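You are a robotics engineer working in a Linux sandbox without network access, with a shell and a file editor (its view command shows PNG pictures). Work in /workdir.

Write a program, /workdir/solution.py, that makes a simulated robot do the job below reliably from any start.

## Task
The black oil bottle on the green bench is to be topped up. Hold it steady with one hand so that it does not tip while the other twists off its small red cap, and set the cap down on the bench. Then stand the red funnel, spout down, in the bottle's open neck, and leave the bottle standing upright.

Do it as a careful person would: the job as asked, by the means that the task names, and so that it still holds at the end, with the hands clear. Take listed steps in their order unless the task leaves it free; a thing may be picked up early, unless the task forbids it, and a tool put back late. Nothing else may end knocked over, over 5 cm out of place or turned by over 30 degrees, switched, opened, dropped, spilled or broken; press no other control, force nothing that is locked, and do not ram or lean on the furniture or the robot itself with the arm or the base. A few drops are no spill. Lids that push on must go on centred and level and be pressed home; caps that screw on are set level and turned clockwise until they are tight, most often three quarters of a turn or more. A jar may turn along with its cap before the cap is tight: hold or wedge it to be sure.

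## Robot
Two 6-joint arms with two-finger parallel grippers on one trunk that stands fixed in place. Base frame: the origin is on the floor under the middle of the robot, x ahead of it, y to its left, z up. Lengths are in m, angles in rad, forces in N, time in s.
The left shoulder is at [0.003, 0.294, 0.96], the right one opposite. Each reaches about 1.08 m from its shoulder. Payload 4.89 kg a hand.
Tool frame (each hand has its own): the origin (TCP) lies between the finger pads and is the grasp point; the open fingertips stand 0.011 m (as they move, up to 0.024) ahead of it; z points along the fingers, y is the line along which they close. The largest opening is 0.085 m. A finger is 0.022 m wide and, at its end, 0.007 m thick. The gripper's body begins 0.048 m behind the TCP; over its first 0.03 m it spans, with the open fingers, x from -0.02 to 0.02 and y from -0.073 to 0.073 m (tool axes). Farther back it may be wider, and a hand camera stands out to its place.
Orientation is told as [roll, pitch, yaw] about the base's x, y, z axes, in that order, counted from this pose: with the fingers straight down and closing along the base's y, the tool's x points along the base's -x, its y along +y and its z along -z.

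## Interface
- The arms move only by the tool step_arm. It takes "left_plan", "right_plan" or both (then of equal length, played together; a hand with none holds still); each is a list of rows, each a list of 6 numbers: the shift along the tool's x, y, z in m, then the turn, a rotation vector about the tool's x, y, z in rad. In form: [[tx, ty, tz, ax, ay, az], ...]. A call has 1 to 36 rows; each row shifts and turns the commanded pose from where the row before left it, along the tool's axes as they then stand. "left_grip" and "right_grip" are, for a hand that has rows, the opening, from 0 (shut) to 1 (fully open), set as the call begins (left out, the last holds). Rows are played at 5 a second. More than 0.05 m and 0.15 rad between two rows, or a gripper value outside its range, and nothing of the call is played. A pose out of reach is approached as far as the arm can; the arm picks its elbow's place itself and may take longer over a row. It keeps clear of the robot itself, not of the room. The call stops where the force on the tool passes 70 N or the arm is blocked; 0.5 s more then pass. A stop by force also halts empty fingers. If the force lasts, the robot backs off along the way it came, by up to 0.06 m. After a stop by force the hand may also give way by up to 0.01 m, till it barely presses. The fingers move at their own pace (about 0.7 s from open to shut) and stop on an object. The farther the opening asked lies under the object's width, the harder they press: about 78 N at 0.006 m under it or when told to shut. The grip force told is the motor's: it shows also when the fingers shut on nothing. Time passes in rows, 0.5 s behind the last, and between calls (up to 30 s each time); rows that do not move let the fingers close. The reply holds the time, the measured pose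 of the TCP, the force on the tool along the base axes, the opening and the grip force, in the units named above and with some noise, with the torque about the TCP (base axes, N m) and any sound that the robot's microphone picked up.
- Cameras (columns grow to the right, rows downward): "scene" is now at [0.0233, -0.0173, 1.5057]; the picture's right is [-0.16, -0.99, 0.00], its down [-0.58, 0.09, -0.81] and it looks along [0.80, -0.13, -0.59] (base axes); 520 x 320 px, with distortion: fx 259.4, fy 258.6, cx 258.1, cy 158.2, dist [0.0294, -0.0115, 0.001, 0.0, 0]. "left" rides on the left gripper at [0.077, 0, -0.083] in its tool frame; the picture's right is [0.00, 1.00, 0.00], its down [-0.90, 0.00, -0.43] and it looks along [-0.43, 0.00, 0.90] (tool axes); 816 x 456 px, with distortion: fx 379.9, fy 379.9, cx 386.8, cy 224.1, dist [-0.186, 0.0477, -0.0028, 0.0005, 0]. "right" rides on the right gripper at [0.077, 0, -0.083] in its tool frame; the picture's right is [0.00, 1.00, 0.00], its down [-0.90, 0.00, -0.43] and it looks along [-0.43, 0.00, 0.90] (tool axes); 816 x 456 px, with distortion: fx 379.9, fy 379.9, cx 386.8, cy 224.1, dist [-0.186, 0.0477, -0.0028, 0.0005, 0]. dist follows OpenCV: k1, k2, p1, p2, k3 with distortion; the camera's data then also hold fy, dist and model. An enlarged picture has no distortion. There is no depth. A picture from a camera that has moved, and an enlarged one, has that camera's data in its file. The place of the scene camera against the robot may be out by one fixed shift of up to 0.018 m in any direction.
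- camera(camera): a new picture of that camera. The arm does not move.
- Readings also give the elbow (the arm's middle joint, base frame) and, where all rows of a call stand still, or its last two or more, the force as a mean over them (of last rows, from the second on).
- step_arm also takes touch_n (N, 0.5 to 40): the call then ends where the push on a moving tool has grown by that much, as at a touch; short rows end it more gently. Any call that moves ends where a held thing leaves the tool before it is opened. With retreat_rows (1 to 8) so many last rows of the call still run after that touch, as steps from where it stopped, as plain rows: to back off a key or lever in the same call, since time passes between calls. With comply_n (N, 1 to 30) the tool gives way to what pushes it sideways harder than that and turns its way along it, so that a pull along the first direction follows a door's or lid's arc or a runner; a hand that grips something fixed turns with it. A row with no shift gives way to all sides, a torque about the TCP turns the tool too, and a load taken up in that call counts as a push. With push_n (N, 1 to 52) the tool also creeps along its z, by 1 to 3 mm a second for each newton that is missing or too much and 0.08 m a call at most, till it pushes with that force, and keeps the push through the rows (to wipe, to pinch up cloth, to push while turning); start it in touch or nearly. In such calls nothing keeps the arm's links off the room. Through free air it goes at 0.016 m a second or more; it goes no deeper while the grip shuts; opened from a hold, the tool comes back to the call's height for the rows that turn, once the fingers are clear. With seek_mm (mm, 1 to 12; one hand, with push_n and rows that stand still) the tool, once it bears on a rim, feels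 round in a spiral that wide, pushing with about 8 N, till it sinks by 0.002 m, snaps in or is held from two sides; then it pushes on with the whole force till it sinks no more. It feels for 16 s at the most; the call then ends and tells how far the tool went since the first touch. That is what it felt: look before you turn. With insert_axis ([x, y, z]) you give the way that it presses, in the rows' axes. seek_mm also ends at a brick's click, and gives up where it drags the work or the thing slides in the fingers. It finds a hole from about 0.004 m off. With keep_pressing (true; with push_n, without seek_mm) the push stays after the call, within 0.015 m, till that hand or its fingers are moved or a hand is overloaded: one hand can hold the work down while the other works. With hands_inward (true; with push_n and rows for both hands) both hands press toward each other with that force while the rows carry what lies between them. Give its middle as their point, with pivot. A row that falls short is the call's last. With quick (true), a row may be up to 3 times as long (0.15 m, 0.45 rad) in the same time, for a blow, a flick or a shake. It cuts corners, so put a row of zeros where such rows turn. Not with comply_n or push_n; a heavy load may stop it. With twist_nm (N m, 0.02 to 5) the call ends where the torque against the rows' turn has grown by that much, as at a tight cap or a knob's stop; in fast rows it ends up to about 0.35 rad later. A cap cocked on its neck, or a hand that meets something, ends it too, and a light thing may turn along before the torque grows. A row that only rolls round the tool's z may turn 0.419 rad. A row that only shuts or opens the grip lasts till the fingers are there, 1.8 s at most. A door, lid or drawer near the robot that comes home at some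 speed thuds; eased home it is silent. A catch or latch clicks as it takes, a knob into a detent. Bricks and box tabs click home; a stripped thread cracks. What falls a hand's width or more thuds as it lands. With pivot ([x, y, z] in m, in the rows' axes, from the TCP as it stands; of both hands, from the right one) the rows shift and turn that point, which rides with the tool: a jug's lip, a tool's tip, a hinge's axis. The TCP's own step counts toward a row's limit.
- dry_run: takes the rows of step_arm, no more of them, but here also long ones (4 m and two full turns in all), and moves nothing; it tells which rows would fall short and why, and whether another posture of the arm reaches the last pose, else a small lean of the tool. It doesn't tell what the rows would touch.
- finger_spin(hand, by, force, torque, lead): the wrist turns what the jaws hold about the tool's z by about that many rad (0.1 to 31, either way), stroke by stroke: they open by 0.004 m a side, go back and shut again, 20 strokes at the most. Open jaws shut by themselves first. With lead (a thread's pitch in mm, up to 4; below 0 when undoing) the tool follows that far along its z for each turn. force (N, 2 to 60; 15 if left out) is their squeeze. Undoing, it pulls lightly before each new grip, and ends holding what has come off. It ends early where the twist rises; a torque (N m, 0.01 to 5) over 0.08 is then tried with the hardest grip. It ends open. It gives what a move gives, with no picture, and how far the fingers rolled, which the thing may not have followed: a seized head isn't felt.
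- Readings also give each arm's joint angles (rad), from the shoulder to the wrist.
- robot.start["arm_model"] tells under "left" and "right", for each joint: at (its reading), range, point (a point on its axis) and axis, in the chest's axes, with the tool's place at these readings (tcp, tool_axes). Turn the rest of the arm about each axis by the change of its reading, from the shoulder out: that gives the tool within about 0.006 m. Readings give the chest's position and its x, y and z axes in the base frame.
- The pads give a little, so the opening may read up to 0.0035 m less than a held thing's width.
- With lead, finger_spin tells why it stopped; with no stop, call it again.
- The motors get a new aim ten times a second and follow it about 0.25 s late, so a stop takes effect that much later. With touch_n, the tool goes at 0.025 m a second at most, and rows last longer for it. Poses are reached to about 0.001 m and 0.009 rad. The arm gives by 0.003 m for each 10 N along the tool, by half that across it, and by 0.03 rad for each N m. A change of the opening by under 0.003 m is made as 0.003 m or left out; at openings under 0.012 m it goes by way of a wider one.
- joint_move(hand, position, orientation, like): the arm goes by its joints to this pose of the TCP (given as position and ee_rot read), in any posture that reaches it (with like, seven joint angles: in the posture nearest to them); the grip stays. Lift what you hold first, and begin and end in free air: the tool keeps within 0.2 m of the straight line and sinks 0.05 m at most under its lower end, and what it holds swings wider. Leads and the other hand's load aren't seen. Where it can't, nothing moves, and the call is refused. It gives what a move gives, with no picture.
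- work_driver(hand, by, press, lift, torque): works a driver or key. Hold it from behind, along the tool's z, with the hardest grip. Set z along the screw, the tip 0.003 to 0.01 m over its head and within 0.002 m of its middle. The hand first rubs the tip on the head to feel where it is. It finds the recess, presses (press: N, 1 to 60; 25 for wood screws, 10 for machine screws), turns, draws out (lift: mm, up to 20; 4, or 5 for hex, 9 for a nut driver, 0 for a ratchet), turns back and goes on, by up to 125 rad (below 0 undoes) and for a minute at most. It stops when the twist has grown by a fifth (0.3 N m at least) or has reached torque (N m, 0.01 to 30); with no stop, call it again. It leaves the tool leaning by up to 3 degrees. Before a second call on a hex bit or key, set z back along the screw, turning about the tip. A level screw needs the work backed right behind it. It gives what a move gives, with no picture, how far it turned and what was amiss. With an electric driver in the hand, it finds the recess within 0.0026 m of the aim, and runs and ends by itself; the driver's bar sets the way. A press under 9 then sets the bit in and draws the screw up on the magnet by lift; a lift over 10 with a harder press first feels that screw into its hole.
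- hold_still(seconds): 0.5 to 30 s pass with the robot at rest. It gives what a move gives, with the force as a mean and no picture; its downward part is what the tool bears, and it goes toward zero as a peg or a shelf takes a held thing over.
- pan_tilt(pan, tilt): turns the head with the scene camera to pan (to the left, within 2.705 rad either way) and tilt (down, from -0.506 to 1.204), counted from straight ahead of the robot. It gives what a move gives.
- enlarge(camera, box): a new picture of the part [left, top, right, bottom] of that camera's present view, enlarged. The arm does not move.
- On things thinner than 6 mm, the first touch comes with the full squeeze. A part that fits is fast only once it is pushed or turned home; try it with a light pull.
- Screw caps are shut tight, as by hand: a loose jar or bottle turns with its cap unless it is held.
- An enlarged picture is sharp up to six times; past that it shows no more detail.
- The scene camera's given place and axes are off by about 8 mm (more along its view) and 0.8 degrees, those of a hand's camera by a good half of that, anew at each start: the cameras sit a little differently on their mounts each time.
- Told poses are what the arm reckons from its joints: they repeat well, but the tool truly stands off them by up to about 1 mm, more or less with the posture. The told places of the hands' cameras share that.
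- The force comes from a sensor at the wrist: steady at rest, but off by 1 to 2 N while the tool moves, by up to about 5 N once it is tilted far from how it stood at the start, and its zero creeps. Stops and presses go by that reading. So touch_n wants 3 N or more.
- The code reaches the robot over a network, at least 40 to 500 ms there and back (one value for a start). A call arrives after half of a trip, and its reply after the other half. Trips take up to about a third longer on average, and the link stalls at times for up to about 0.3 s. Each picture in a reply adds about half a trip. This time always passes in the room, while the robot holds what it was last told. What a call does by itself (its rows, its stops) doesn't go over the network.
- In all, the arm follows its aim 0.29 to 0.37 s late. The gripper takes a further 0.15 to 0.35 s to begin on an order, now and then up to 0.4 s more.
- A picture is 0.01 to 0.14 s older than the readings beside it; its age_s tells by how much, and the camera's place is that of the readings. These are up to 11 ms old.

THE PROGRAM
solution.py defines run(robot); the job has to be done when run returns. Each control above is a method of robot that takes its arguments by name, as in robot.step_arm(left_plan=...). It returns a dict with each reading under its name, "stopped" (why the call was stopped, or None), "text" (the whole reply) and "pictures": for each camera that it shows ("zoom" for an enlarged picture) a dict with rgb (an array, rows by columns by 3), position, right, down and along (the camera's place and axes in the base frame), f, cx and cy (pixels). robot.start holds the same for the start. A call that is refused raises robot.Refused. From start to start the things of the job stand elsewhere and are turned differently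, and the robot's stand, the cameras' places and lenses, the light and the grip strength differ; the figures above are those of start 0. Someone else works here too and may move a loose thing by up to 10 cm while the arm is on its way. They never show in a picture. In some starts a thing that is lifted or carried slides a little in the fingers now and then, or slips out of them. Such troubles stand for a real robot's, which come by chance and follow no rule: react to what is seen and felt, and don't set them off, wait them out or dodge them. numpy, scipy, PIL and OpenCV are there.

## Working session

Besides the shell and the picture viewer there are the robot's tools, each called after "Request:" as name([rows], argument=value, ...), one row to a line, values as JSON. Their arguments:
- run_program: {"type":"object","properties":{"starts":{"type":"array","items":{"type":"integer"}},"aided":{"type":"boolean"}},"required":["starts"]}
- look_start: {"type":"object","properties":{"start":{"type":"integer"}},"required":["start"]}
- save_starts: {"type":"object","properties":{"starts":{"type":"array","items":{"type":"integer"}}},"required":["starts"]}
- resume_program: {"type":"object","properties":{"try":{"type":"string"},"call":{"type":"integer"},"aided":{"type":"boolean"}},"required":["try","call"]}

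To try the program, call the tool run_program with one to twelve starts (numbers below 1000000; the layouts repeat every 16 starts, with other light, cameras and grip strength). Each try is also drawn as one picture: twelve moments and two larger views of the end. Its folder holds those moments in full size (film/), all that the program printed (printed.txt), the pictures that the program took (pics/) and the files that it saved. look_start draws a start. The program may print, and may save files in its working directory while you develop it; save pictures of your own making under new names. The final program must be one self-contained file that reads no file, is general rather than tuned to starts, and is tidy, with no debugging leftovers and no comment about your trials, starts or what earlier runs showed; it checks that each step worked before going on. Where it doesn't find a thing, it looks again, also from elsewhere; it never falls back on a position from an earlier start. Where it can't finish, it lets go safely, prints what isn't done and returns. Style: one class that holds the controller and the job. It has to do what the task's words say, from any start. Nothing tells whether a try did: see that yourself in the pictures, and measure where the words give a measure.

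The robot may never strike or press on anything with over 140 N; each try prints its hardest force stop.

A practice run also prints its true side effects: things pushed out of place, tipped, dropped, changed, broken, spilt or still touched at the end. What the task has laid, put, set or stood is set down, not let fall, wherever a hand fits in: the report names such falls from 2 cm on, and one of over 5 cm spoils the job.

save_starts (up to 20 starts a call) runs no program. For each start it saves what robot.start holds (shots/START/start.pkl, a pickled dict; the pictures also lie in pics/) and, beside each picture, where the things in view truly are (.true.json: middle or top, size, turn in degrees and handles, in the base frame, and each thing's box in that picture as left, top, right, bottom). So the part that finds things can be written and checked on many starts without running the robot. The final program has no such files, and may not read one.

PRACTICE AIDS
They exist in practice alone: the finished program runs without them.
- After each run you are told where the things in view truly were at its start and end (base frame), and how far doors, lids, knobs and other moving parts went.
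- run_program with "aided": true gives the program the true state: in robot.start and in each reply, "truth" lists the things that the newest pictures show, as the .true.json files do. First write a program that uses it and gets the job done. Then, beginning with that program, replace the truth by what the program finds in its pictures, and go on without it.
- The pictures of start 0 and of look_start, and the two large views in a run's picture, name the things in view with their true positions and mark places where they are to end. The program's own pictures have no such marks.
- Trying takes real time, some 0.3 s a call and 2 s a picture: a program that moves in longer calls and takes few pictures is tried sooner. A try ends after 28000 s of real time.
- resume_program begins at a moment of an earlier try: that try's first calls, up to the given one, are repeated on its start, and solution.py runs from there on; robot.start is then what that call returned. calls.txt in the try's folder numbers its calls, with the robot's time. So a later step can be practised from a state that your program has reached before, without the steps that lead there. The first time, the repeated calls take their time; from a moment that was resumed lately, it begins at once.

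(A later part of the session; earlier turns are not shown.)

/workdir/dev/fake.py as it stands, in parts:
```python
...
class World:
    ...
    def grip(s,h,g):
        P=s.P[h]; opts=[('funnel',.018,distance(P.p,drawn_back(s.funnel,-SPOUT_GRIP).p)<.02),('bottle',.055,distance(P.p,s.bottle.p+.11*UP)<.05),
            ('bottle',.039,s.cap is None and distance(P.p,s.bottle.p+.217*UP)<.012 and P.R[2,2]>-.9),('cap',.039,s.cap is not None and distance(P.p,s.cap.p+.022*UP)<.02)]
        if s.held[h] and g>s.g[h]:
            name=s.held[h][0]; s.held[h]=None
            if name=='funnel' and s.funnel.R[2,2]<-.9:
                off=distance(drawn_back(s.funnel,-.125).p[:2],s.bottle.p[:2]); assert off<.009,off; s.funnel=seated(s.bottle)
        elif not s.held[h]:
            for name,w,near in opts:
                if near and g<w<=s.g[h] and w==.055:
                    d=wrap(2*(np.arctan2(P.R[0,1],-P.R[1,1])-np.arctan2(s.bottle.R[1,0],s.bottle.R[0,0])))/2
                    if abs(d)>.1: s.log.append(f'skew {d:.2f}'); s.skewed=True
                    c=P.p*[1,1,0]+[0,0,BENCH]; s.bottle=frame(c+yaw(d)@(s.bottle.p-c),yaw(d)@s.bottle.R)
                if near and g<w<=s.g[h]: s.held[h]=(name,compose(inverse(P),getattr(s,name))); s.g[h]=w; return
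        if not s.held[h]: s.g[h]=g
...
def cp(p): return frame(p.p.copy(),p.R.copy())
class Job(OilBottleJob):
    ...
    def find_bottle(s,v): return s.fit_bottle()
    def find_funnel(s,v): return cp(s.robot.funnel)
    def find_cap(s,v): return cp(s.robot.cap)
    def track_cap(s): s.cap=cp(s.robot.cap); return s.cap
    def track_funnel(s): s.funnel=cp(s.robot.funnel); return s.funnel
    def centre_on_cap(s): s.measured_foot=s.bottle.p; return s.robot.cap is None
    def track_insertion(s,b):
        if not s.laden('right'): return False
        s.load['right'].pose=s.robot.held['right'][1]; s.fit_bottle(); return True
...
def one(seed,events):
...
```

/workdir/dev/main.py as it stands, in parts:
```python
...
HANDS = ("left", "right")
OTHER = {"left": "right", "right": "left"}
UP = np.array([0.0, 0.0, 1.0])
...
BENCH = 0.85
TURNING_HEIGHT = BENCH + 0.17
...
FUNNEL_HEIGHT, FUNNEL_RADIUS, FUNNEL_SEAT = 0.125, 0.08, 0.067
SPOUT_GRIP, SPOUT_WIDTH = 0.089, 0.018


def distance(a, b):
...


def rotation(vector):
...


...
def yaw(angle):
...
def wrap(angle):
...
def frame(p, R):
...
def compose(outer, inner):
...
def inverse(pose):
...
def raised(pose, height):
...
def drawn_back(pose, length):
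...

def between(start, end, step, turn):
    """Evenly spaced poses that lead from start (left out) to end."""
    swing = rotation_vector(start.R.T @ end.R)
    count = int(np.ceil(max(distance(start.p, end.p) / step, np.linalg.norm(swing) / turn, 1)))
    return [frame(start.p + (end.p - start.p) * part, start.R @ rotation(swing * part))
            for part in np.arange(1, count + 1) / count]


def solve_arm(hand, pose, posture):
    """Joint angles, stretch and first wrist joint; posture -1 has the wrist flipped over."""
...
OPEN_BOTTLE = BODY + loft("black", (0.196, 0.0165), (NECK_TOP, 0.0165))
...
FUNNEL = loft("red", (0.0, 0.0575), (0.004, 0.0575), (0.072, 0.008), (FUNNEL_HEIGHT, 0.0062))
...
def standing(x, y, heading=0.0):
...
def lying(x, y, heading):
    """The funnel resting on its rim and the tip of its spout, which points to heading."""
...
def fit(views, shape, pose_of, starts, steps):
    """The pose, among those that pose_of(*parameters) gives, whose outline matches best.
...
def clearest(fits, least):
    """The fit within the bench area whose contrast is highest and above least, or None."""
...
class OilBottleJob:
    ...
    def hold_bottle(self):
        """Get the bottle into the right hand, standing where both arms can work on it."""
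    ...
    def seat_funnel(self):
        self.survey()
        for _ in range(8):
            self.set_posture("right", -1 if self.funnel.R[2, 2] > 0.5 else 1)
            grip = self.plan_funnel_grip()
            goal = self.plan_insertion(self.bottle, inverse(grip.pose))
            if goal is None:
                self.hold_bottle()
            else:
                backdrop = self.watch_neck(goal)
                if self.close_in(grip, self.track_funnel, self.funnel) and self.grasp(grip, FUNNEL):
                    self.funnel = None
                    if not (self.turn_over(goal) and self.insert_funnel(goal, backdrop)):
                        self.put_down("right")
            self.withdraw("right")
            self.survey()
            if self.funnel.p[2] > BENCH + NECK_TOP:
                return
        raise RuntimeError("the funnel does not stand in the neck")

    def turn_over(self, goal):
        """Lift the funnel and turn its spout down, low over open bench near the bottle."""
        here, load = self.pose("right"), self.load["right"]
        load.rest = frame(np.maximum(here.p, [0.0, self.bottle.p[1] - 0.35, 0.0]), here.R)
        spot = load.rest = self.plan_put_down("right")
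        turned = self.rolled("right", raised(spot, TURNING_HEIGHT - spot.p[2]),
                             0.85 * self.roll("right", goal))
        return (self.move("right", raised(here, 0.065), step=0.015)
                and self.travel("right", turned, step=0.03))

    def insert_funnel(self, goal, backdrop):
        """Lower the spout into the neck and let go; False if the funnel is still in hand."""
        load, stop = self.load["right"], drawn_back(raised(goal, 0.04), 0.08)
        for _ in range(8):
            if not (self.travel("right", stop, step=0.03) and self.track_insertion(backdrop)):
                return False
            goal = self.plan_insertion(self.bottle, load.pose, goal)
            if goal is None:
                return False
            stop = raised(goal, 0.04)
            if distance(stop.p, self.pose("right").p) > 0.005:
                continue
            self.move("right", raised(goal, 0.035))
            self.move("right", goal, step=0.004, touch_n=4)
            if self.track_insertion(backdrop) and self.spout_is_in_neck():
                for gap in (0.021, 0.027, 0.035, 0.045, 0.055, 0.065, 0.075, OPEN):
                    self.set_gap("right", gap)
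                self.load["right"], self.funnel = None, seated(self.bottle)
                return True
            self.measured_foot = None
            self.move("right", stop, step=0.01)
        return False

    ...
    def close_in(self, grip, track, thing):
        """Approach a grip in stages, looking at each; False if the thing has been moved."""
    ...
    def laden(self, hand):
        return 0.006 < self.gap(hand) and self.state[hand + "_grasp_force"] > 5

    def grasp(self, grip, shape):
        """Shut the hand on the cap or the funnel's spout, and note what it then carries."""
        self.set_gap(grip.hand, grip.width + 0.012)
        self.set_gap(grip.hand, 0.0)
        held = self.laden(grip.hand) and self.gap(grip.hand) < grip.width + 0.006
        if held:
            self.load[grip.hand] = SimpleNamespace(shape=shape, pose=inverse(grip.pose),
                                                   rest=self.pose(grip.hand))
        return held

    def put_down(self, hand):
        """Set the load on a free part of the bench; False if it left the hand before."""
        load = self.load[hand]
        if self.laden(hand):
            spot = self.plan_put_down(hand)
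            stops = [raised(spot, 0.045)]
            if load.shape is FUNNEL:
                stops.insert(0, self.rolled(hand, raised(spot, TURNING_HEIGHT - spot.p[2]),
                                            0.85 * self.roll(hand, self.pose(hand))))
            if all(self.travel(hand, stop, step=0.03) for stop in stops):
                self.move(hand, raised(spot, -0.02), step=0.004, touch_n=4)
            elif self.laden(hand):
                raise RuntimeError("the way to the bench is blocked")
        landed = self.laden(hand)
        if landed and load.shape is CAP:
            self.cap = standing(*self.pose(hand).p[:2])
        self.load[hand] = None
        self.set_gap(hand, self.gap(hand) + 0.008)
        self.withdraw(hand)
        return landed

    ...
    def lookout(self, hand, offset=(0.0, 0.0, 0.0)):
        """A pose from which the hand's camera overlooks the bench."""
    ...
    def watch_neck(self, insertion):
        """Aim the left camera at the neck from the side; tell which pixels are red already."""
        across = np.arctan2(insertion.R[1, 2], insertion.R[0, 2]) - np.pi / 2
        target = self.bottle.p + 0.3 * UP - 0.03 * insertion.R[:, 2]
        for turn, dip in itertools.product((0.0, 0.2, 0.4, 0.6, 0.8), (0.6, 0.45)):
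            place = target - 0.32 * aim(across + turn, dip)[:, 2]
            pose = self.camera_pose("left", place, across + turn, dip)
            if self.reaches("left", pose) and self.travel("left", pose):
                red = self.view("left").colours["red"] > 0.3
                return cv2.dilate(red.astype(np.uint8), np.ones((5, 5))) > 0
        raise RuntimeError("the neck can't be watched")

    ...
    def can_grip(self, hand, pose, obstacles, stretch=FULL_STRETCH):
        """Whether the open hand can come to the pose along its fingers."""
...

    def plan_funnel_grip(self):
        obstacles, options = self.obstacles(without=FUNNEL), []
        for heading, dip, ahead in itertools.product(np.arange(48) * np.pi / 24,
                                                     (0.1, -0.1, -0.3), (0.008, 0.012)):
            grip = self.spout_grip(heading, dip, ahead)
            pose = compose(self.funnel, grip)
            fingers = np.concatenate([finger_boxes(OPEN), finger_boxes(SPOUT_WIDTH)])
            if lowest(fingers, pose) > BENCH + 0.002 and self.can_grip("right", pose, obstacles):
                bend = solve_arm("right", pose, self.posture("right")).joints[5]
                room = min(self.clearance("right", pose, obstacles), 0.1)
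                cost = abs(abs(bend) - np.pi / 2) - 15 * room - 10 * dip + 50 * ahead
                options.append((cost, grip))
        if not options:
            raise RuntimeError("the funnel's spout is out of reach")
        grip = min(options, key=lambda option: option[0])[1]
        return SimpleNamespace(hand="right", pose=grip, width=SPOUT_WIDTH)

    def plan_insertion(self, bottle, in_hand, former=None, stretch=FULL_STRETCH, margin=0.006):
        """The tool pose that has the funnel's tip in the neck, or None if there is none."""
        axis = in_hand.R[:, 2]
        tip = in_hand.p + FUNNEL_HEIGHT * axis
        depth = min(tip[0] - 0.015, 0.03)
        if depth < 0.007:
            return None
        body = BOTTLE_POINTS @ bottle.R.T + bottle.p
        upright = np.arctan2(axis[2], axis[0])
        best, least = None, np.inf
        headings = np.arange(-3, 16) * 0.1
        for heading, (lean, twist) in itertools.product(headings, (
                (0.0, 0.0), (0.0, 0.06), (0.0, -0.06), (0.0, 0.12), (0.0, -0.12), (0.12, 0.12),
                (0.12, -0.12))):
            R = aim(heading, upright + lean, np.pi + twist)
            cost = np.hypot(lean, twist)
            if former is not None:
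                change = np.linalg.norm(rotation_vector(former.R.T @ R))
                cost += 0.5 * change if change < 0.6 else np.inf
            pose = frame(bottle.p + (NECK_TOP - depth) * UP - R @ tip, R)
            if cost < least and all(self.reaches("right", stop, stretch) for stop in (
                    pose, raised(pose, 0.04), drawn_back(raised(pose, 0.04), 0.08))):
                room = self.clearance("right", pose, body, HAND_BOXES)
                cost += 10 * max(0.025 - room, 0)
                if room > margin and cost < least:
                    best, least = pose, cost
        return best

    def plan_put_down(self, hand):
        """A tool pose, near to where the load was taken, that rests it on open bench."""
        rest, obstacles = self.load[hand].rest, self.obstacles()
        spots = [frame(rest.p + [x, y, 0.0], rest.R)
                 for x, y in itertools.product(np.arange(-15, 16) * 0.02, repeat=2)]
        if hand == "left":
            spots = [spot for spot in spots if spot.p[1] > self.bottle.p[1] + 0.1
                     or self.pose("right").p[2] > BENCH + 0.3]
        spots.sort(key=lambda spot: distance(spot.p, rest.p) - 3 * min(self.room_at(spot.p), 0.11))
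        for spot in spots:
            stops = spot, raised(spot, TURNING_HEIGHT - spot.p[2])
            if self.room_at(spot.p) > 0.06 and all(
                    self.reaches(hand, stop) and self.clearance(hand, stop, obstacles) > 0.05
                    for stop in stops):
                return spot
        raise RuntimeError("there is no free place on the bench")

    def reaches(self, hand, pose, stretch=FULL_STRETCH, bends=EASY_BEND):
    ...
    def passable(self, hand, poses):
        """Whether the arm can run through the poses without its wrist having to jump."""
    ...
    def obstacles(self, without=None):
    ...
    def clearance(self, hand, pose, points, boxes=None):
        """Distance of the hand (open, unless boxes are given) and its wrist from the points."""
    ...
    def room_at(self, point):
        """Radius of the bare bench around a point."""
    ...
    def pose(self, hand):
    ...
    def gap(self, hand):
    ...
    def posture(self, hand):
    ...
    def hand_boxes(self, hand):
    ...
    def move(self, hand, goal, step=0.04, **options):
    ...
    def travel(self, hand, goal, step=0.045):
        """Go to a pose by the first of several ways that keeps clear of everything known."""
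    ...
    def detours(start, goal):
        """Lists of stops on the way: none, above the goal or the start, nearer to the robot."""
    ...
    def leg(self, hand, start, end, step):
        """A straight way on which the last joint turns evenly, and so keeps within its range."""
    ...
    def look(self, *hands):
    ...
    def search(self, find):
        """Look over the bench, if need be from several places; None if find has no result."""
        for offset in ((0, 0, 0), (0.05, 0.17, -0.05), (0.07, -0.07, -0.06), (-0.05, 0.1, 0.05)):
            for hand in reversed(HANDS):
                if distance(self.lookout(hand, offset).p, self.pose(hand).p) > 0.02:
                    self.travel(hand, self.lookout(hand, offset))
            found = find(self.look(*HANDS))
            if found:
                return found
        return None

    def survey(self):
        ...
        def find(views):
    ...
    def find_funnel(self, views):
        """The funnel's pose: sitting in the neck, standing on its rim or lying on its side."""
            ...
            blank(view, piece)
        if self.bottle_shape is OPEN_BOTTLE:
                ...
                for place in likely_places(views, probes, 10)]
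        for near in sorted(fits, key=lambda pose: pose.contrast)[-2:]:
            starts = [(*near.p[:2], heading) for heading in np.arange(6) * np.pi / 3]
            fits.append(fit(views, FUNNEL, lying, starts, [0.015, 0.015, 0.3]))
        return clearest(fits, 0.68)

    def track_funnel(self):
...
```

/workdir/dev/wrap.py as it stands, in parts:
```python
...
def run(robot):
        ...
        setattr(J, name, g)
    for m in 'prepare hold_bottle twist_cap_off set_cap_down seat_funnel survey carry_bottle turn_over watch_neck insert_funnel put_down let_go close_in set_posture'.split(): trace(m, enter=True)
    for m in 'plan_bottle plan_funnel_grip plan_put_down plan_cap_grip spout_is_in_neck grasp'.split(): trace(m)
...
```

```bash
cd /workdir && cat dev/t9.py dev/t11.py dev/rv.py; cat > /tmp/f1.py <<'EOF'
import sys; sys.path.insert(0,'dev')
from fake import *
for seed in (130,151):
    o,d,w,J=one(seed,['move']); print(o,d,w.log, J.bottle.p, J.pose('left').p, J.pose('right').p, J.funnel.p)
    rest=J.load['left'].rest; print('rest',rest.p, solve_arm('left',rest,1).joints, solve_arm('left',rest,1).stretch)
    ob=J.obstacles()
    for x in (-.08,-.04,-.02,0):
        for y in (.1,.12,.16,.2,.3):
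            sp=frame(rest.p+[x,y,0],rest.R); a=solve_arm('left',sp,1)
            print(x,y,round(J.room_at(sp.p),3),J.reaches('left',sp),round(a.stretch,3),np.round(a.joints[4:],2),round(J.clearance('left',sp,ob),3))
EOF
python3 /tmp/f1.py
```

```text
# offline: effect of weighting views by distance on the bottle fit
import sys,glob,re; sys.path.insert(0,'dev')
import main
from rv import *
def make(k):
    def support(views,pieces):
        total=0.0
        for view in views:
            masks,window=outlines(view,pieces)
            total+=view.w**k*sum(cv2.mean(view.evidence[c][window],m)[0]*cv2.countNonZero(m) for c,m in masks.items())
        return total
    return support
res={}
for d in sorted(glob.glob('runs/02[023]_*')+glob.glob('runs/033_*')):
    try: R=Replay(d[5:])
    except Exception: continue
    L=open(d+'/log.txt').read().splitlines(); stage=0; hand=None
    for i,l in enumerate(L):
        if ' close_in ' in l and '->' not in l: stage=0; hand=l.split()[3]
        m=re.match(r' *(\d+) .* (find|track)_bottle -> \[ *(\S+) +(\S+)',l)
        if 'twist_cap_off' in l: break
        if not m: continue
        c=int(m[1])
        if c not in R.kept or c-1 not in R.kept: continue
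        vs=[R.view(c-1),R.view(c)]
        T=R.truth.get('way oil bottle')
        if m[2]=='track': stage+=1
        if T: true=np.array(T['centre'][:2]); hd=np.radians(T['yaw'])
        else:
            rest='\n'.join(L[i:]); 
            if 'carry_bottle' in rest.split('twist_cap_off')[0]: continue
            true=np.array(re.findall(r'centre_on_cap -> \[ *(\S+) +(\S+)',rest)[1],float)
            hd=np.radians(float(re.search(r'travel -> True right .* hd (\S+)','\n'.join([x for x in L if 'dip -0' in x or 'dip 0' in x][::-1]))[1]))
        for v in vs: v.w=distance(v.origin,[*true,.97])
        for k in (0,1,2):
            main.support=make(k)
            R.J.bottle=standing(*(true+[.002,-.002]),hd+.03); R.J.measured_foot=None
            b=R.J.track_bottle(vs)
            if b is None: print('none',d,c,k); continue
            e=yaw(hd)[:2,:2].T@(b.p[:2]-true)*1e3
            res.setdefault(('survey' if m[2]=='find' else f'{hand}{stage}',k),[]).append([*e,(np.degrees(np.arctan2(b.R[1,0],b.R[0,0])-hd)+90)%180-90])
for key in sorted(res):
    a=np.array(res[key]); print(key,len(a),'rms',np.sqrt((a**2).mean(0)).round(1),'max',np.abs(a).max(0).round(1))
# offline: rank of the true place among the bottle candidates, and the best false contrast, over all surveys
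import sys,glob,re,time; sys.path.insert(0,'dev')
from rv import *
ranks=[];false=[];true=[];T=[]
for d in sorted(glob.glob('runs/03[345]_*'))[int(sys.argv[1])::2]:
    R=Replay(d[5:]); L=open(d+'/log.txt').read().splitlines(); opened=False
    for l in L:
        if 'set_cap_down' in l: opened=True
        m=re.match(r' *(\d+) .* find_bottle -> \[ *(\S+) +(\S+)',l)
        if not m or int(m[1])-1 not in R.kept: continue
        c=int(m[1]); vs=[R.view(c-1),R.view(c)]; J=R.J; J.bottle_shape=OPEN_BOTTLE if opened else SHUT_BOTTLE
        probes=[("black",.02),("black",.13),("black",.16),("black",.18),(J.bottle_shape[-1][0],.205)]
        P=list(likely_places(vs,probes,6)); p=np.array([m[2],m[3]],float); t=time.process_time()
        fits=[fit(vs,J.bottle_shape,standing,[(x,y,h) for h in np.arange(4)*np.pi/4],[.008,.008,.2]) for x,y in P]; T.append(time.process_time()-t)
        ok=[distance(f.p[:2],p)<.02 for f in fits]; ranks.append(ok.index(True) if any(ok) else 9)
        true.append(max([f.contrast for f,o in zip(fits,ok) if o] or [0])); false.append(max([f.contrast for f,o in zip(fits,ok) if not o] or [0]))
        if false[-1]>.35: print(d,c,round(true[-1],2),[(f.p[:2],round(f.contrast,2),round(f.cover,2)) for f,o in zip(fits,ok) if not o and f.contrast>.35])
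print('ranks',np.bincount(ranks),'true min',np.sort(true)[:4],'false max',np.sort(false)[-6:],'time',np.mean(T))
# replay helpers: rebuild views from runs/NNN/views.pkl and draw outlines
import sys,pickle; sys.path.insert(0,'dev')
from main import *
np.set_printoptions(precision=3,suppress=True,linewidth=170)
class Fake:
    start={}
class Replay:
    def __init__(s,run):
        d=pickle.load(open(f'runs/{run}/views.pkl','rb')); s.kept={k['call']:k for k in d['kept']}
        s.J=OilBottleJob(Fake()); s.J.mount=d['mount']
    def view(s,call):
        k=s.kept[call]; s.J.state=k['state']; s.J.picture=lambda h:s.kept[call]['picture']; s.truth=k['truth']
        return s.J.view(k['hand'])
    def feed(s,*calls):
        # the next looks of the job return these pictures
        s.J.state=s.kept[calls[0]]['state']; by={s.kept[c]['hand']:s.kept[c]['picture'] for c in calls}; s.J.picture=lambda h:by[h]
        s.truth={}
        for c in calls: s.truth.update(s.kept[c]['truth'])
def draw(view,*shapes,ev=None):
    im=np.clip(view.rgb,0,255).astype(np.uint8).copy()
    if ev:
        e=view.evidence[ev]; im=np.dstack([np.clip(e,0,1)*255,np.clip(-e,0,1)*255,(view.seen==0)*120]).astype(np.uint8)
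    else: im[view.seen==0]=(im[view.seen==0]*.6+np.array([0,0,100])).astype(np.uint8)
    for i,sh in enumerate(shapes):
        m=np.zeros(view.seen.shape,np.uint8)
        for _,p in sh: fill(m,project(view,p),1)
        cv2.drawContours(im,cv2.findContours(m,cv2.RETR_LIST,cv2.CHAIN_APPROX_NONE)[0],-1,[(255,255,0),(0,255,255),(255,0,255)][i%3],1)
    return im
def sheet(ims,cols,name,w=640):
    ims=[cv2.resize(i,(w,int(w*i.shape[0]/i.shape[1])),interpolation=cv2.INTER_AREA) for i in ims]
    h=max(i.shape[0] for i in ims); ims=[np.pad(i,((0,h-i.shape[0]),(0,0),(0,0))) for i in ims]
    while len(ims)%cols: ims.append(ims[0]*0)
    cv2.imwrite(name,np.vstack([np.hstack(ims[i:i+cols]) for i in range(0,len(ims),cols)])[...,::-1])
The left hand could not be cleared (there is no free place on the bench).
Not done: set the cap down, stand the funnel in the neck (there is no free place on the bench). E 0.75 b [0.821 0.113] -33 f [ 0.932 -0.181] [] [0.831 0.233 0.851] [0.831 0.233 1.118] [0.756 0.127 0.951] [ 0.932 -0.181  0.85 ]
rest [0.831 0.233 0.872] [np.float64(0.06798392312531956), np.float64(0.828051797369024), 0.0, np.float64(1.0887193580761971), np.float64(1.9167711554452211), np.float64(1.5707963267948966), np.float64(-2.8449941207099267)] 0.6991189671624144
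-0.08 0.1 0.01 True 0.603 [ 2.09  1.57 -2.98] 0.028
-0.08 0.12 0.01 True 0.601 [ 2.09  1.57 -3.01] 0.037
-0.08 0.16 0.01 False 0.599 [ 2.1   1.57 -3.07] 0.062
-0.08 0.2 0.01 False 0.598 [ 2.1   1.57 -3.13] 0.093
-0.08 0.3 0.01 True 0.607 [2.08 1.57 3.02] 0.184
-0.04 0.1 0.05 True 0.643 [ 2.03  1.57 -2.98] 0.002
-0.04 0.12 0.05 True 0.641 [ 2.03  1.57 -3.01] 0.008
-0.04 0.16 0.05 False 0.638 [ 2.03  1.57 -3.06] 0.039
-0.04 0.2 0.05 False 0.638 [ 2.03  1.57 -3.12] 0.077
-0.04 0.3 0.05 False 0.646 [2.02 1.57 3.03] 0.175
-0.02 0.1 0.07 True 0.662 [ 1.99  1.57 -2.98] 0.0
-0.02 0.12 0.07 True 0.66 [ 1.99  1.57 -3.  ] 0.0
-0.02 0.16 0.07 False 0.658 [ 2.    1.57 -3.06] 0.034
-0.02 0.2 0.07 False 0.657 [ 2.    1.57 -3.11] 0.073
-0.02 0.3 0.07 False 0.666 [1.98 1.57 3.04] 0.17
0 0.1 0.09 True 0.682 [ 1.95  1.57 -2.97] 0.0
0 0.12 0.09 True 0.68 [ 1.96  1.57 -3.  ] 0.0
0 0.16 0.09 False 0.678 [ 1.96  1.57 -3.05] 0.029
0 0.2 0.09 False 0.677 [ 1.96  1.57 -3.1 ] 0.068
0 0.3 0.09 False 0.685 [1.95 1.57 3.05] 0.167
The left hand could not be cleared (there is no free place on the bench).
Not done: set the cap down, stand the funnel in the neck (there is no free place on the bench). E 0.75 b [0.86  0.262] 68 f [ 0.894 -0.175] ['skew -0.33'] [0.836 0.239 0.851] [0.836 0.239 1.118] [0.751 0.141 0.951] [ 0.894 -0.175  0.85 ]
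rest [0.836 0.239 0.872] [np.float64(0.06008696019079465), np.float64(0.8372660955534125), 0.0, np.float64(1.07166080601089), np.float64(1.9089269015643027), np.float64(1.5707963267948968), np.float64(-2.86019154180827)] 0.7026953443675255
-0.08 0.1 0.015 True 0.608 [ 2.08  1.57 -3.  ] 0.029
-0.08 0.12 0.015 True 0.606 [ 2.09  1.57 -3.03] 0.042
-0.08 0.16 0.015 False 0.603 [ 2.09  1.57 -3.08] 0.067
-0.08 0.2 0.015 False 0.603 [ 2.09  1.57 -3.14] 0.097
-0.08 0.3 0.015 True 0.613 [2.07 1.57 3.  ] 0.188
-0.04 0.1 0.055 True 0.647 [ 2.02  1.57 -2.99] 0.004
-0.04 0.12 0.055 True 0.645 [ 2.02  1.57 -3.02] 0.013
-0.04 0.16 0.055 False 0.643 [ 2.03  1.57 -3.07] 0.043
-0.04 0.2 0.055 False 0.643 [ 2.03  1.57 -3.13] 0.082
-0.04 0.3 0.055 True 0.652 [2.01 1.57 3.02] 0.179
-0.02 0.1 0.075 True 0.667 [ 1.98  1.57 -2.99] 0.0
-0.02 0.12 0.075 True 0.665 [ 1.99  1.57 -3.02] 0.0
-0.02 0.16 0.075 False 0.663 [ 1.99  1.57 -3.07] 0.038
-0.02 0.2 0.075 False 0.663 [ 1.99  1.57 -3.12] 0.077
-0.02 0.3 0.075 False 0.672 [1.97 1.57 3.03] 0.175
0 0.1 0.095 True 0.686 [ 1.94  1.57 -2.99] 0.0
0 0.12 0.095 True 0.684 [ 1.95  1.57 -3.01] 0.0
0 0.16 0.095 False 0.682 [ 1.95  1.57 -3.07] 0.034
0 0.2 0.095 False 0.682 [ 1.95  1.57 -3.12] 0.073
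0 0.3 0.095 False 0.691 [1.93 1.57 3.04] 0.172
```

```bash
cd /workdir && cat > /tmp/f2.py <<'EOF'
import sys; sys.path.insert(0,'dev')
from fake import *
w=World(0,[]); w.post['right']=1; J=Job(w); J.bottle=standing(.8,.9); J.bottle_shape=OPEN_BOTTLE
rims=[frame([0.055,0,0.005],rotation([0,-0.63,0])@yaw(s*np.pi/2)) for s in (1,-1)]
H=np.arange(-180,180,20)
print('            ',' '.join(f'{h:4d}' for h in H))
for x in (.73,.8,.87,.94,1.0):
  for y in (-.45,-.3,-.15,0,.15,.3):
    row=[]
    for h in H:
        J.funnel=lying(x,y,np.radians(h)); ob=J.obstacles(without=FUNNEL)
        try: J.plan_funnel_grip(); s='S'
        except RuntimeError: s='.'
        row.append(' '+s+''.join('ab'[i] if J.can_grip('right',compose(J.funnel,g),ob) else '.' for i,g in enumerate(rims)))
    print(f'{x:5.2f} {y:5.2f} ',' '.join(row),flush=True)
EOF
python3 /tmp/f2.py
```

```text
             -180 -160 -140 -120 -100  -80  -60  -40  -20    0   20   40   60   80  100  120  140  160
 0.73 -0.45   S..  S..  S..  Sab  Sab  Sab  Sab  Sab  .ab  Sab  Sab  Sab  S.b  Sab  Sab  Sab  S..  S..
 0.73 -0.30   S..  S..  S..  Sab  Sab  Sa.  Sab  Sab  Sab  .ab  Sab  Sab  Sab  S.b  Sab  Sab  Sab  S..
 0.73 -0.15   S..  S..  S..  S..  S..  Sab  Sa.  Sab  Sab  Sab  Sab  Sab  Sab  S.b  Sab  Sab  S..  S..
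 0.73  0.00   S..  S..  S..  S..  S..  S..  Sa.  Sab  Sab  Sab  .ab  .ab  Sab  Sab  S.b  Sab  S..  S..
 0.73  0.15   S..  S..  S..  S..  S..  S..  S..  S..  .ab  .ab  .ab  .ab  .ab  .ab  .ab  S..  S..  S..
 0.73  0.30   S..  S..  S..  S..  S..  S..  ...  ...  ...  ...  .ab  .ab  .ab  .ab  ...  ...  ...  ...
 0.80 -0.45   S..  S..  S..  S..  Sab  Sab  Sab  Sab  Sab  Sab  Sab  Sab  S.b  Sab  Sab  S..  S..  S..
 0.80 -0.30   S..  S..  S..  S..  Sab  Sa.  Sab  Sab  Sab  .ab  Sab  Sab  Sab  S.b  Sab  S..  S..  S..
 0.80 -0.15   S..  S..  S..  S..  S..  Sab  Sa.  Sab  Sab  Sab  .ab  Sab  Sab  S.b  Sab  S..  S..  S..
 0.80  0.00   S..  S..  S..  S..  S..  S..  S..  Sab  .ab  .ab  .ab  .ab  .ab  .ab  S.b  S..  S..  S..
 0.80  0.15   S..  S..  S..  S..  S..  S..  ...  ...  .ab  .ab  .ab  .ab  .ab  .ab  .ab  ...  S..  S..
 0.80  0.30   ...  S..  S..  S..  S..  ...  ...  ...  ...  ...  ...  ...  ...  ...  ...  ...  ...  ...
 0.87 -0.45   S..  S..  S..  S..  S..  Sab  Sab  Sab  .ab  .ab  .ab  Sab  S.b  Sab  S..  S..  S..  S..
 0.87 -0.30   S..  S..  S..  S..  S..  Sa.  Sab  Sab  .ab  .ab  .ab  .ab  Sab  S.b  S..  S..  S..  S..
 0.87 -0.15   S..  S..  S..  S..  S..  S..  Sab  Sab  .ab  .ab  .ab  .ab  .ab  S.b  Sab  S..  S..  S..
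 0.87  0.00   S..  S..  S..  S..  S..  S..  ...  .ab  .ab  .ab  .ab  .ab  .ab  .ab  ...  S..  S..  S..
 0.87  0.15   S..  S..  S..  S..  S..  ...  ...  ...  ...  .ab  .ab  .ab  .ab  ...  ...  ...  ...  S..
 0.87  0.30   ...  ...  ...  ...  ...  ...  ...  ...  ...  ...  ...  ...  ...  ...  ...  ...  ...  ...
 0.94 -0.45   S..  S..  S..  S..  S..  S..  .ab  .ab  .ab  .ab  .ab  .ab  .ab  S..  S..  S..  S..  S..
 0.94 -0.30   S..  S..  S..  S..  S..  S..  .ab  .ab  .ab  .ab  .ab  .ab  .ab  ..b  S..  S..  S..  S..
 0.94 -0.15   S..  S..  S..  S..  S..  S..  ...  .ab  .ab  .ab  .ab  .ab  .ab  .ab  ...  S..  S..  S..
 0.94  0.00   S..  S..  S..  S..  S..  ...  ...  ...  .ab  .ab  .ab  .ab  .ab  ...  ...  ...  S..  S..
 0.94  0.15   ...  S..  S..  S..  ...  ...  ...  ...  ...  ...  ...  ...  ...  ...  ...  ...  ...  ...
 0.94  0.30   ...  ...  ...  ...  ...  ...  ...  ...  ...  ...  ...  ...  ...  ...  ...  ...  ...  ...
 1.00 -0.45   S..  S..  S..  S..  ...  ...  .ab  .ab  .ab  .ab  .ab  .ab  ...  ...  S..  S..  S..  S..
 1.00 -0.30   S..  S..  S..  S..  S..  ...  ...  .ab  .ab  .ab  .ab  .ab  .ab  ...  ...  S..  S..  S..
 1.00 -0.15   S..  S..  S..  S..  S..  ...  ...  ...  .ab  .ab  .ab  .ab  .ab  ...  ...  ...  S..  S..
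 1.00  0.00   S..  S..  S..  S..  ...  ...  ...  ...  ...  ...  ...  ...  ...  ...  ...  ...  ...  ...
 1.00  0.15   ...  ...  ...  ...  ...  ...  ...  ...  ...  ...  ...  ...  ...  ...  ...  ...  ...  ...
 1.00  0.30   ...  ...  ...  ...  ...  ...  ...  ...  ...  ...  ...  ...  ...  ...  ...  ...  ...  ...
```

```bash
cd /workdir && python3 - <<'EOF'
import re
s=open('dev/main.py').read()
def rep(a,b):
    global s
    assert s.count(a)==1,(s.count(a),a)
    s=s.replace(a,b)
rep('''SPOUT_GRIP, SPOUT_WIDTH = 0.089, 0.018
''','''SPOUT_GRIP, SPOUT_WIDTH, WALL_WIDTH = 0.089, 0.018, 0.004
''')
rep('''            grip = self.plan_funnel_grip()
            goal = self.plan_insertion(self.bottle, inverse(grip.pose))
            if goal is None:
                self.hold_bottle()
''','''            grip = self.plan_spout_grip()
            goal = grip and self.plan_insertion(self.bottle, inverse(grip.pose))
            if not grip:
                self.swing_funnel()
            elif not goal:
                self.hold_bottle()
''')
rep('''                if self.close_in(grip, self.track_funnel, self.funnel) and self.grasp(grip, FUNNEL):
                    self.funnel = None
                    if not (self.turn_over(goal) and self.insert_funnel(goal, backdrop)):
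                        self.put_down("right")
''','''                if self.take_funnel(grip) and not (self.turn_over(goal)
                                                   and self.insert_funnel(goal, backdrop)):
                    self.put_down("right")
''')
rep('''    def turn_over(self, goal):
''','''    def take_funnel(self, grip):
        if self.close_in(grip, self.track_funnel, self.funnel) and self.grasp(grip, FUNNEL):
            self.funnel = None
        return self.funnel is None

    def swing_funnel(self):
        """Pinch the rim of a lying funnel and lay it crosswise in front of the right arm."""
        rim = frame([0.055, 0.0, 0.005], rotation([0.0, -0.63, 0.0]) @ yaw(-np.pi / 2))
        if self.funnel.R[2, 2] > 0.5 or not self.can_grip("right", compose(self.funnel, rim),
                                                          self.obstacles(without=FUNNEL)):
            raise RuntimeError("the funnel is out of reach")
        if self.take_funnel(SimpleNamespace(hand="right", pose=rim, width=WALL_WIDTH)):
            self.load["right"].rest = compose(lying(0.75, -0.35, 1.4), rim)
            self.move("right", raised(self.pose("right"), 0.04), step=0.01)
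            self.put_down("right")

    def turn_over(self, goal):
''')
rep('''        load, stop = self.load["right"], drawn_back(raised(goal, 0.04), 0.08)
''','''        load, stop = self.load["right"], beside(goal)
''')
rep('''def between(start, end, step, turn):
''','''def beside(insertion):
    """Where the funnel waits to be looked at: above the bench, to the right of the neck."""
    return frame(insertion.p + [0.0, -0.08, 0.04], insertion.R)


def between(start, end, step, turn):
''')
rep('''        return 0.006 < self.gap(hand) and self''','''        return 0.002 < self.gap(hand) and self''')
rep('''"""Shut the hand on the cap or the funnel's spout, and note what it then carries."""''','''"""Shut the hand on the cap or the funnel, and note what it then carries."""''')
rep('''            if load.shape is FUNNEL:
                stops.insert''','''            if (self.pose(hand).R @ spot.R.T)[2, 2] < 0.8:
                stops.insert''')
rep('''            self.cap = standing(*self.pose(hand).p[:2])
''','''            self.cap = standing(*self.pose(hand).p[:2])
        elif landed:
            self.funnel = compose(self.pose(hand), load.pose)
''')
rep('''        target = self.bottle.p + 0.3 * UP - 0.03 * insertion.R[:, 2]
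''','''        target = self.bottle.p + [0.0, -0.03, 0.3]
''')
rep('''    def plan_funnel_grip(self):
''','''    def plan_spout_grip(self):
        """The most comfortable grip on the spout, or None if the hand can't get at it."""
''')
rep('''        if not options:
            raise RuntimeError("the funnel's spout is out of reach")
        grip = min(options, key=lambda option: option[0])[1]
        return SimpleNamespace(hand="right", pose=grip, width=SPOUT_WIDTH)
''','''        _, grip = min(options, key=lambda option: option[0], default=(None, None))
        return grip and SimpleNamespace(hand="right", pose=grip, width=SPOUT_WIDTH)
''')
rep('''            if cost < least and all(self.reaches("right", stop, stretch) for stop in (
                    pose, raised(pose, 0.04), drawn_back(raised(pose, 0.04), 0.08))):
''','''            if cost < least and all(self.reaches("right", stop, stretch) for stop in (
                    pose, raised(pose, 0.04), beside(pose), drawn_back(pose, 0.11))):
''')
rep('''        spots = [frame(rest.p + [x, y, 0.0], rest.R)
                 for x, y in itertools.product(np.arange(-15, 16) * 0.02, repeat=2)]
        if hand == "left":
            spots = [spot for spot in spots if spot.p[1] > self.bottle.p[1] + 0.1
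                     or self.pose("right").p[2] > BENCH + 0.3]
        spots.sort(key=lambda spot: distance(spot.p, rest.p) - 3 * min(self.room_at(spot.p), 0.11))
        for spot in spots:
            stops = spot, raised(spot, TURNING_HEIGHT - spot.p[2])
            if self.room_at(spot.p) > 0.06 and all(
                    self.reaches(hand, stop) and self.clearance(hand, stop, obstacles) > 0.05
                    for stop in stops):
                return spot
''','''        places = [rest.p + [x, y, 0.0]
                  for x, y in itertools.product(np.arange(-15, 16) * 0.02, repeat=2)]
        if hand == "left" and self.pose("right").p[2] < BENCH + 0.3:
            places = [place for place in places if place[1] > self.bottle.p[1] + 0.1]
        places.sort(key=lambda place: distance(place, rest.p) - 3 * min(self.room_at(place), 0.11))
        for place, turn in itertools.product(places, (0.0, -0.3, 0.3)):
            spot = frame(place, yaw(turn) @ rest.R)
            if self.room_at(place) > 0.06 and all(
                    self.reaches(hand, stop) and self.clearance(hand, stop, obstacles) > 0.05
                    for stop in (spot, raised(spot, TURNING_HEIGHT - place[2]))):
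                return spot
''')
rep('''            for hand in reversed(HANDS):
                if distance(self.lookout(hand, offset).p, self.pose(hand).p) > 0.02:
                    self.travel(hand, self.lookout(hand, offset))
            found = find(self.look(*HANDS))
            if found:
                return found
        return None
''','''            self.man_lookouts(offset)
            found = find(self.look(*HANDS))
            if found:
                self.man_lookouts()
                return found
        return None

    def man_lookouts(self, offset=(0.0, 0.0, 0.0)):
        for hand in reversed(HANDS):
            if distance(self.lookout(hand, offset).p, self.pose(hand).p) > 0.02:
                self.travel(hand, self.lookout(hand, offset))
''')
rep('''        for near in sorted(fits, key=lambda pose: pose.contrast)[-2:]:
            starts = [(*near.p[:2], heading) for heading in np.arange(6) * np.pi / 3]
            fits.append(fit(views, FUNNEL, lying, starts, [0.015, 0.015, 0.3]))
        return clearest(fits, 0.68)
''','''        if not clearest(fits, 0.85):
            fits += [fit(views, FUNNEL, lying,
                         [(*near.p[:2], heading) for heading in np.arange(6) * np.pi / 3],
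                         [0.015, 0.015, 0.3]) for near in fits]
        return clearest(fits, 0.68)
''')
s=s.replace('man_lookouts','go_to_lookouts')
open('dev/main.py','w').write(s)

f=open('dev/fake.py').read()
f=f.replace("opts=[('funnel',.018,distance(P.p,drawn_back(s.funnel,-SPOUT_GRIP).p)<.02),","opts=[('funnel',.018,distance(P.p,drawn_back(s.funnel,-SPOUT_GRIP).p)<.02),('funnel',.004,distance(P.p,s.funnel.p+s.funnel.R@[.055,0,.005])<.005),")
f=f.replace("    def find_funnel(s,v): return cp(s.robot.funnel)\n","""    def find_funnel(s,v):
        if 'blind' in s.robot.events:
            if not hasattr(s,'miss'): s.miss=s.robot.r.integers(4)
            if s.miss: s.miss-=1; return None
            del s.miss
        return cp(s.robot.funnel)
""")
open('dev/fake.py','w').write(f)
w=open('dev/wrap.py').read()
w=w.replace('plan_funnel_grip','plan_spout_grip').replace('let_go close_in','let_go swing_funnel close_in')
open('dev/wrap.py','w').write(w)
EOF
(python3 dev/fake.py 0 40 drop > /tmp/fz1.txt 2>&1 &) ; python3 dev/fake.py 120 160 move blind > /tmp/fz2.txt 2>&1; sleep 45; cat /tmp/fz1.txt /tmp/fz2.txt
```

```text
1 E 0.7 b [0.893 0.053] 161 f [ 0.822 -0.19 ] | Not done: stand the funnel in the neck (the right hand has no clear way). | ['funnel dropped at [ 0.816 -0.153] [-0.443  0.812 -0.38 ]'] b [0.793 0.133]
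2 E 0.75 b [0.852 0.301] -147 f [ 0.911 -0.111] | Not done: stand the funnel in the neck (the funnel is out of reach). | ['funnel dropped at [0.931 0.102] [ 0.339  0.861 -0.38 ]'] b [0.832 0.241]
3 E 0.75 b [0.843 0.296] 30 f [ 0.843 -0.187] | Not done: stand the funnel in the neck (the funnel is out of reach). | ['funnel dropped at [ 0.952 -0.116] [-0.361  0.852 -0.38 ]'] b [0.823 0.236]
Counter({'Done: the cap is on the bench and the funnel stands in the upright bottle.': 37, 'skewed': 4, 'Not done: stand the funnel in the neck (the funnel is out of reach).': 2, 'Not done: stand the funnel in the neck (the right hand has no clear way).': 1}) [190.6  222.74 232.8 ]
Counter({'Done: the cap is on the bench and the funnel stands in the upright bottle.': 40, 'skewed': 4}) [200.   240.76 321.  ]
```

```bash
cd /workdir && cat > /tmp/f3.py <<'EOF'
import sys; sys.path.insert(0,'dev')
from fake import *
import fake
seed=int(sys.argv[1]); ev=sys.argv[2:]
tr=Job.travel
def travel(s,h,g,step=.045):
    st=s.pose(h)
    try: r=tr(s,h,g,step)
    except RuntimeError:
        print('FAIL',h,st.p,st.R[:,2],np.array(solve_arm(h,st,s.posture(h)).joints),'->',g.p,g.R[:,2],np.array(solve_arm(h,g,s.posture(h)).joints),'other',s.pose(OTHER[h]).p,s.pose(OTHER[h]).R[:,2],'load',s.load[h] is not None); traceback.print_stack(limit=4,file=sys.stdout)
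        for via in s.detours(st,g):
            stops=[st,*via,g]; path=[p for a,b in zip(stops,stops[1:]) for p in s.leg(h,a,b,step)]
            print(len(via),s.passable(h,[st]+path),round(min(s.clearance(h,p,s.obstacles(),s.hand_boxes(h)) for p in path),3),end=' | ')
        raise
    return r
Job.travel=travel
o,d,w,J=one(seed,ev); print(o); print(d,w.log)
EOF
python3 /tmp/f3.py 1 drop
```

```text
FAIL right [ 0.552 -0.24   1.351] [ 0.365  0.037 -0.93 ] [ 0.091 -0.084  0.     1.245  1.537  1.567 -0.008] -> [ 0.76  -0.05   0.995] [ 0.226 -0.413 -0.882] [0.46  0.781 0.    0.933 1.735 2.06  1.526] other [0.654 0.174 1.3  ] [ 0.447 -0.228 -0.865] load False
  File "/workdir/dev/main.py", line 454, in seat_funnel
    if self.take_funnel(grip) and not (self.turn_over(goal)
  File "/workdir/dev/main.py", line 464, in take_funnel
    if self.close_in(grip, self.track_funnel, self.funnel) and self.grasp(grip, FUNNEL):
  File "/workdir/dev/main.py", line 533, in close_in
    if not go(grip.hand, drawn_back(compose(thing, grip.pose), back), step=0.03):
  File "/tmp/f3.py", line 10, in travel
    print('FAIL',h,st.p,st.R[:,2],np.array(solve_arm(h,st,s.posture(h)).joints),'->',g.p,g.R[:,2],np.array(solve_arm(h,g,s.posture(h)).joints),'other',s.pose(OTHER[h]).p,s.pose(OTHER[h]).R[:,2],'load',s.load[h] is not None); traceback.print_stack(limit=4,file=sys.stdout)
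0 True 0.046 | 1 False 0.046 | 1 True 0.046 | 2 False 0.046 | 1 False 0.046 | 1 True 0.046 | 2 False 0.046 | 1 False 0.046 | 1 True 0.046 | 2 False 0.046 | 1 False 0.046 | 1 False 0.046 | 2 False 0.046 | 1 False 0.046 | 1 True 0.046 | 2 False 0.046 | 1 False 0.046 | 1 True 0.046 | 2 False 0.046 | 1 False 0.046 | 1 True 0.046 | 2 False 0.046 | 1 False 0.046 | 1 False 0.046 | 2 False 0.046 | 1 True 0.046 | 1 True 0.046 | 2 True 0.046 | 1 False 0.046 | 1 True 0.046 | 2 False 0.046 | 1 False 0.046 | 1 True 0.046 | 2 False 0.046 | 1 False 0.046 | 1 False 0.046 | 2 False 0.046 | Not done: stand the funnel in the neck (the right hand has no clear way).
E 0.7 b [0.893 0.053] 161 f [ 0.822 -0.19 ] ['funnel dropped at [ 0.816 -0.153] [-0.443  0.812 -0.38 ]']
```

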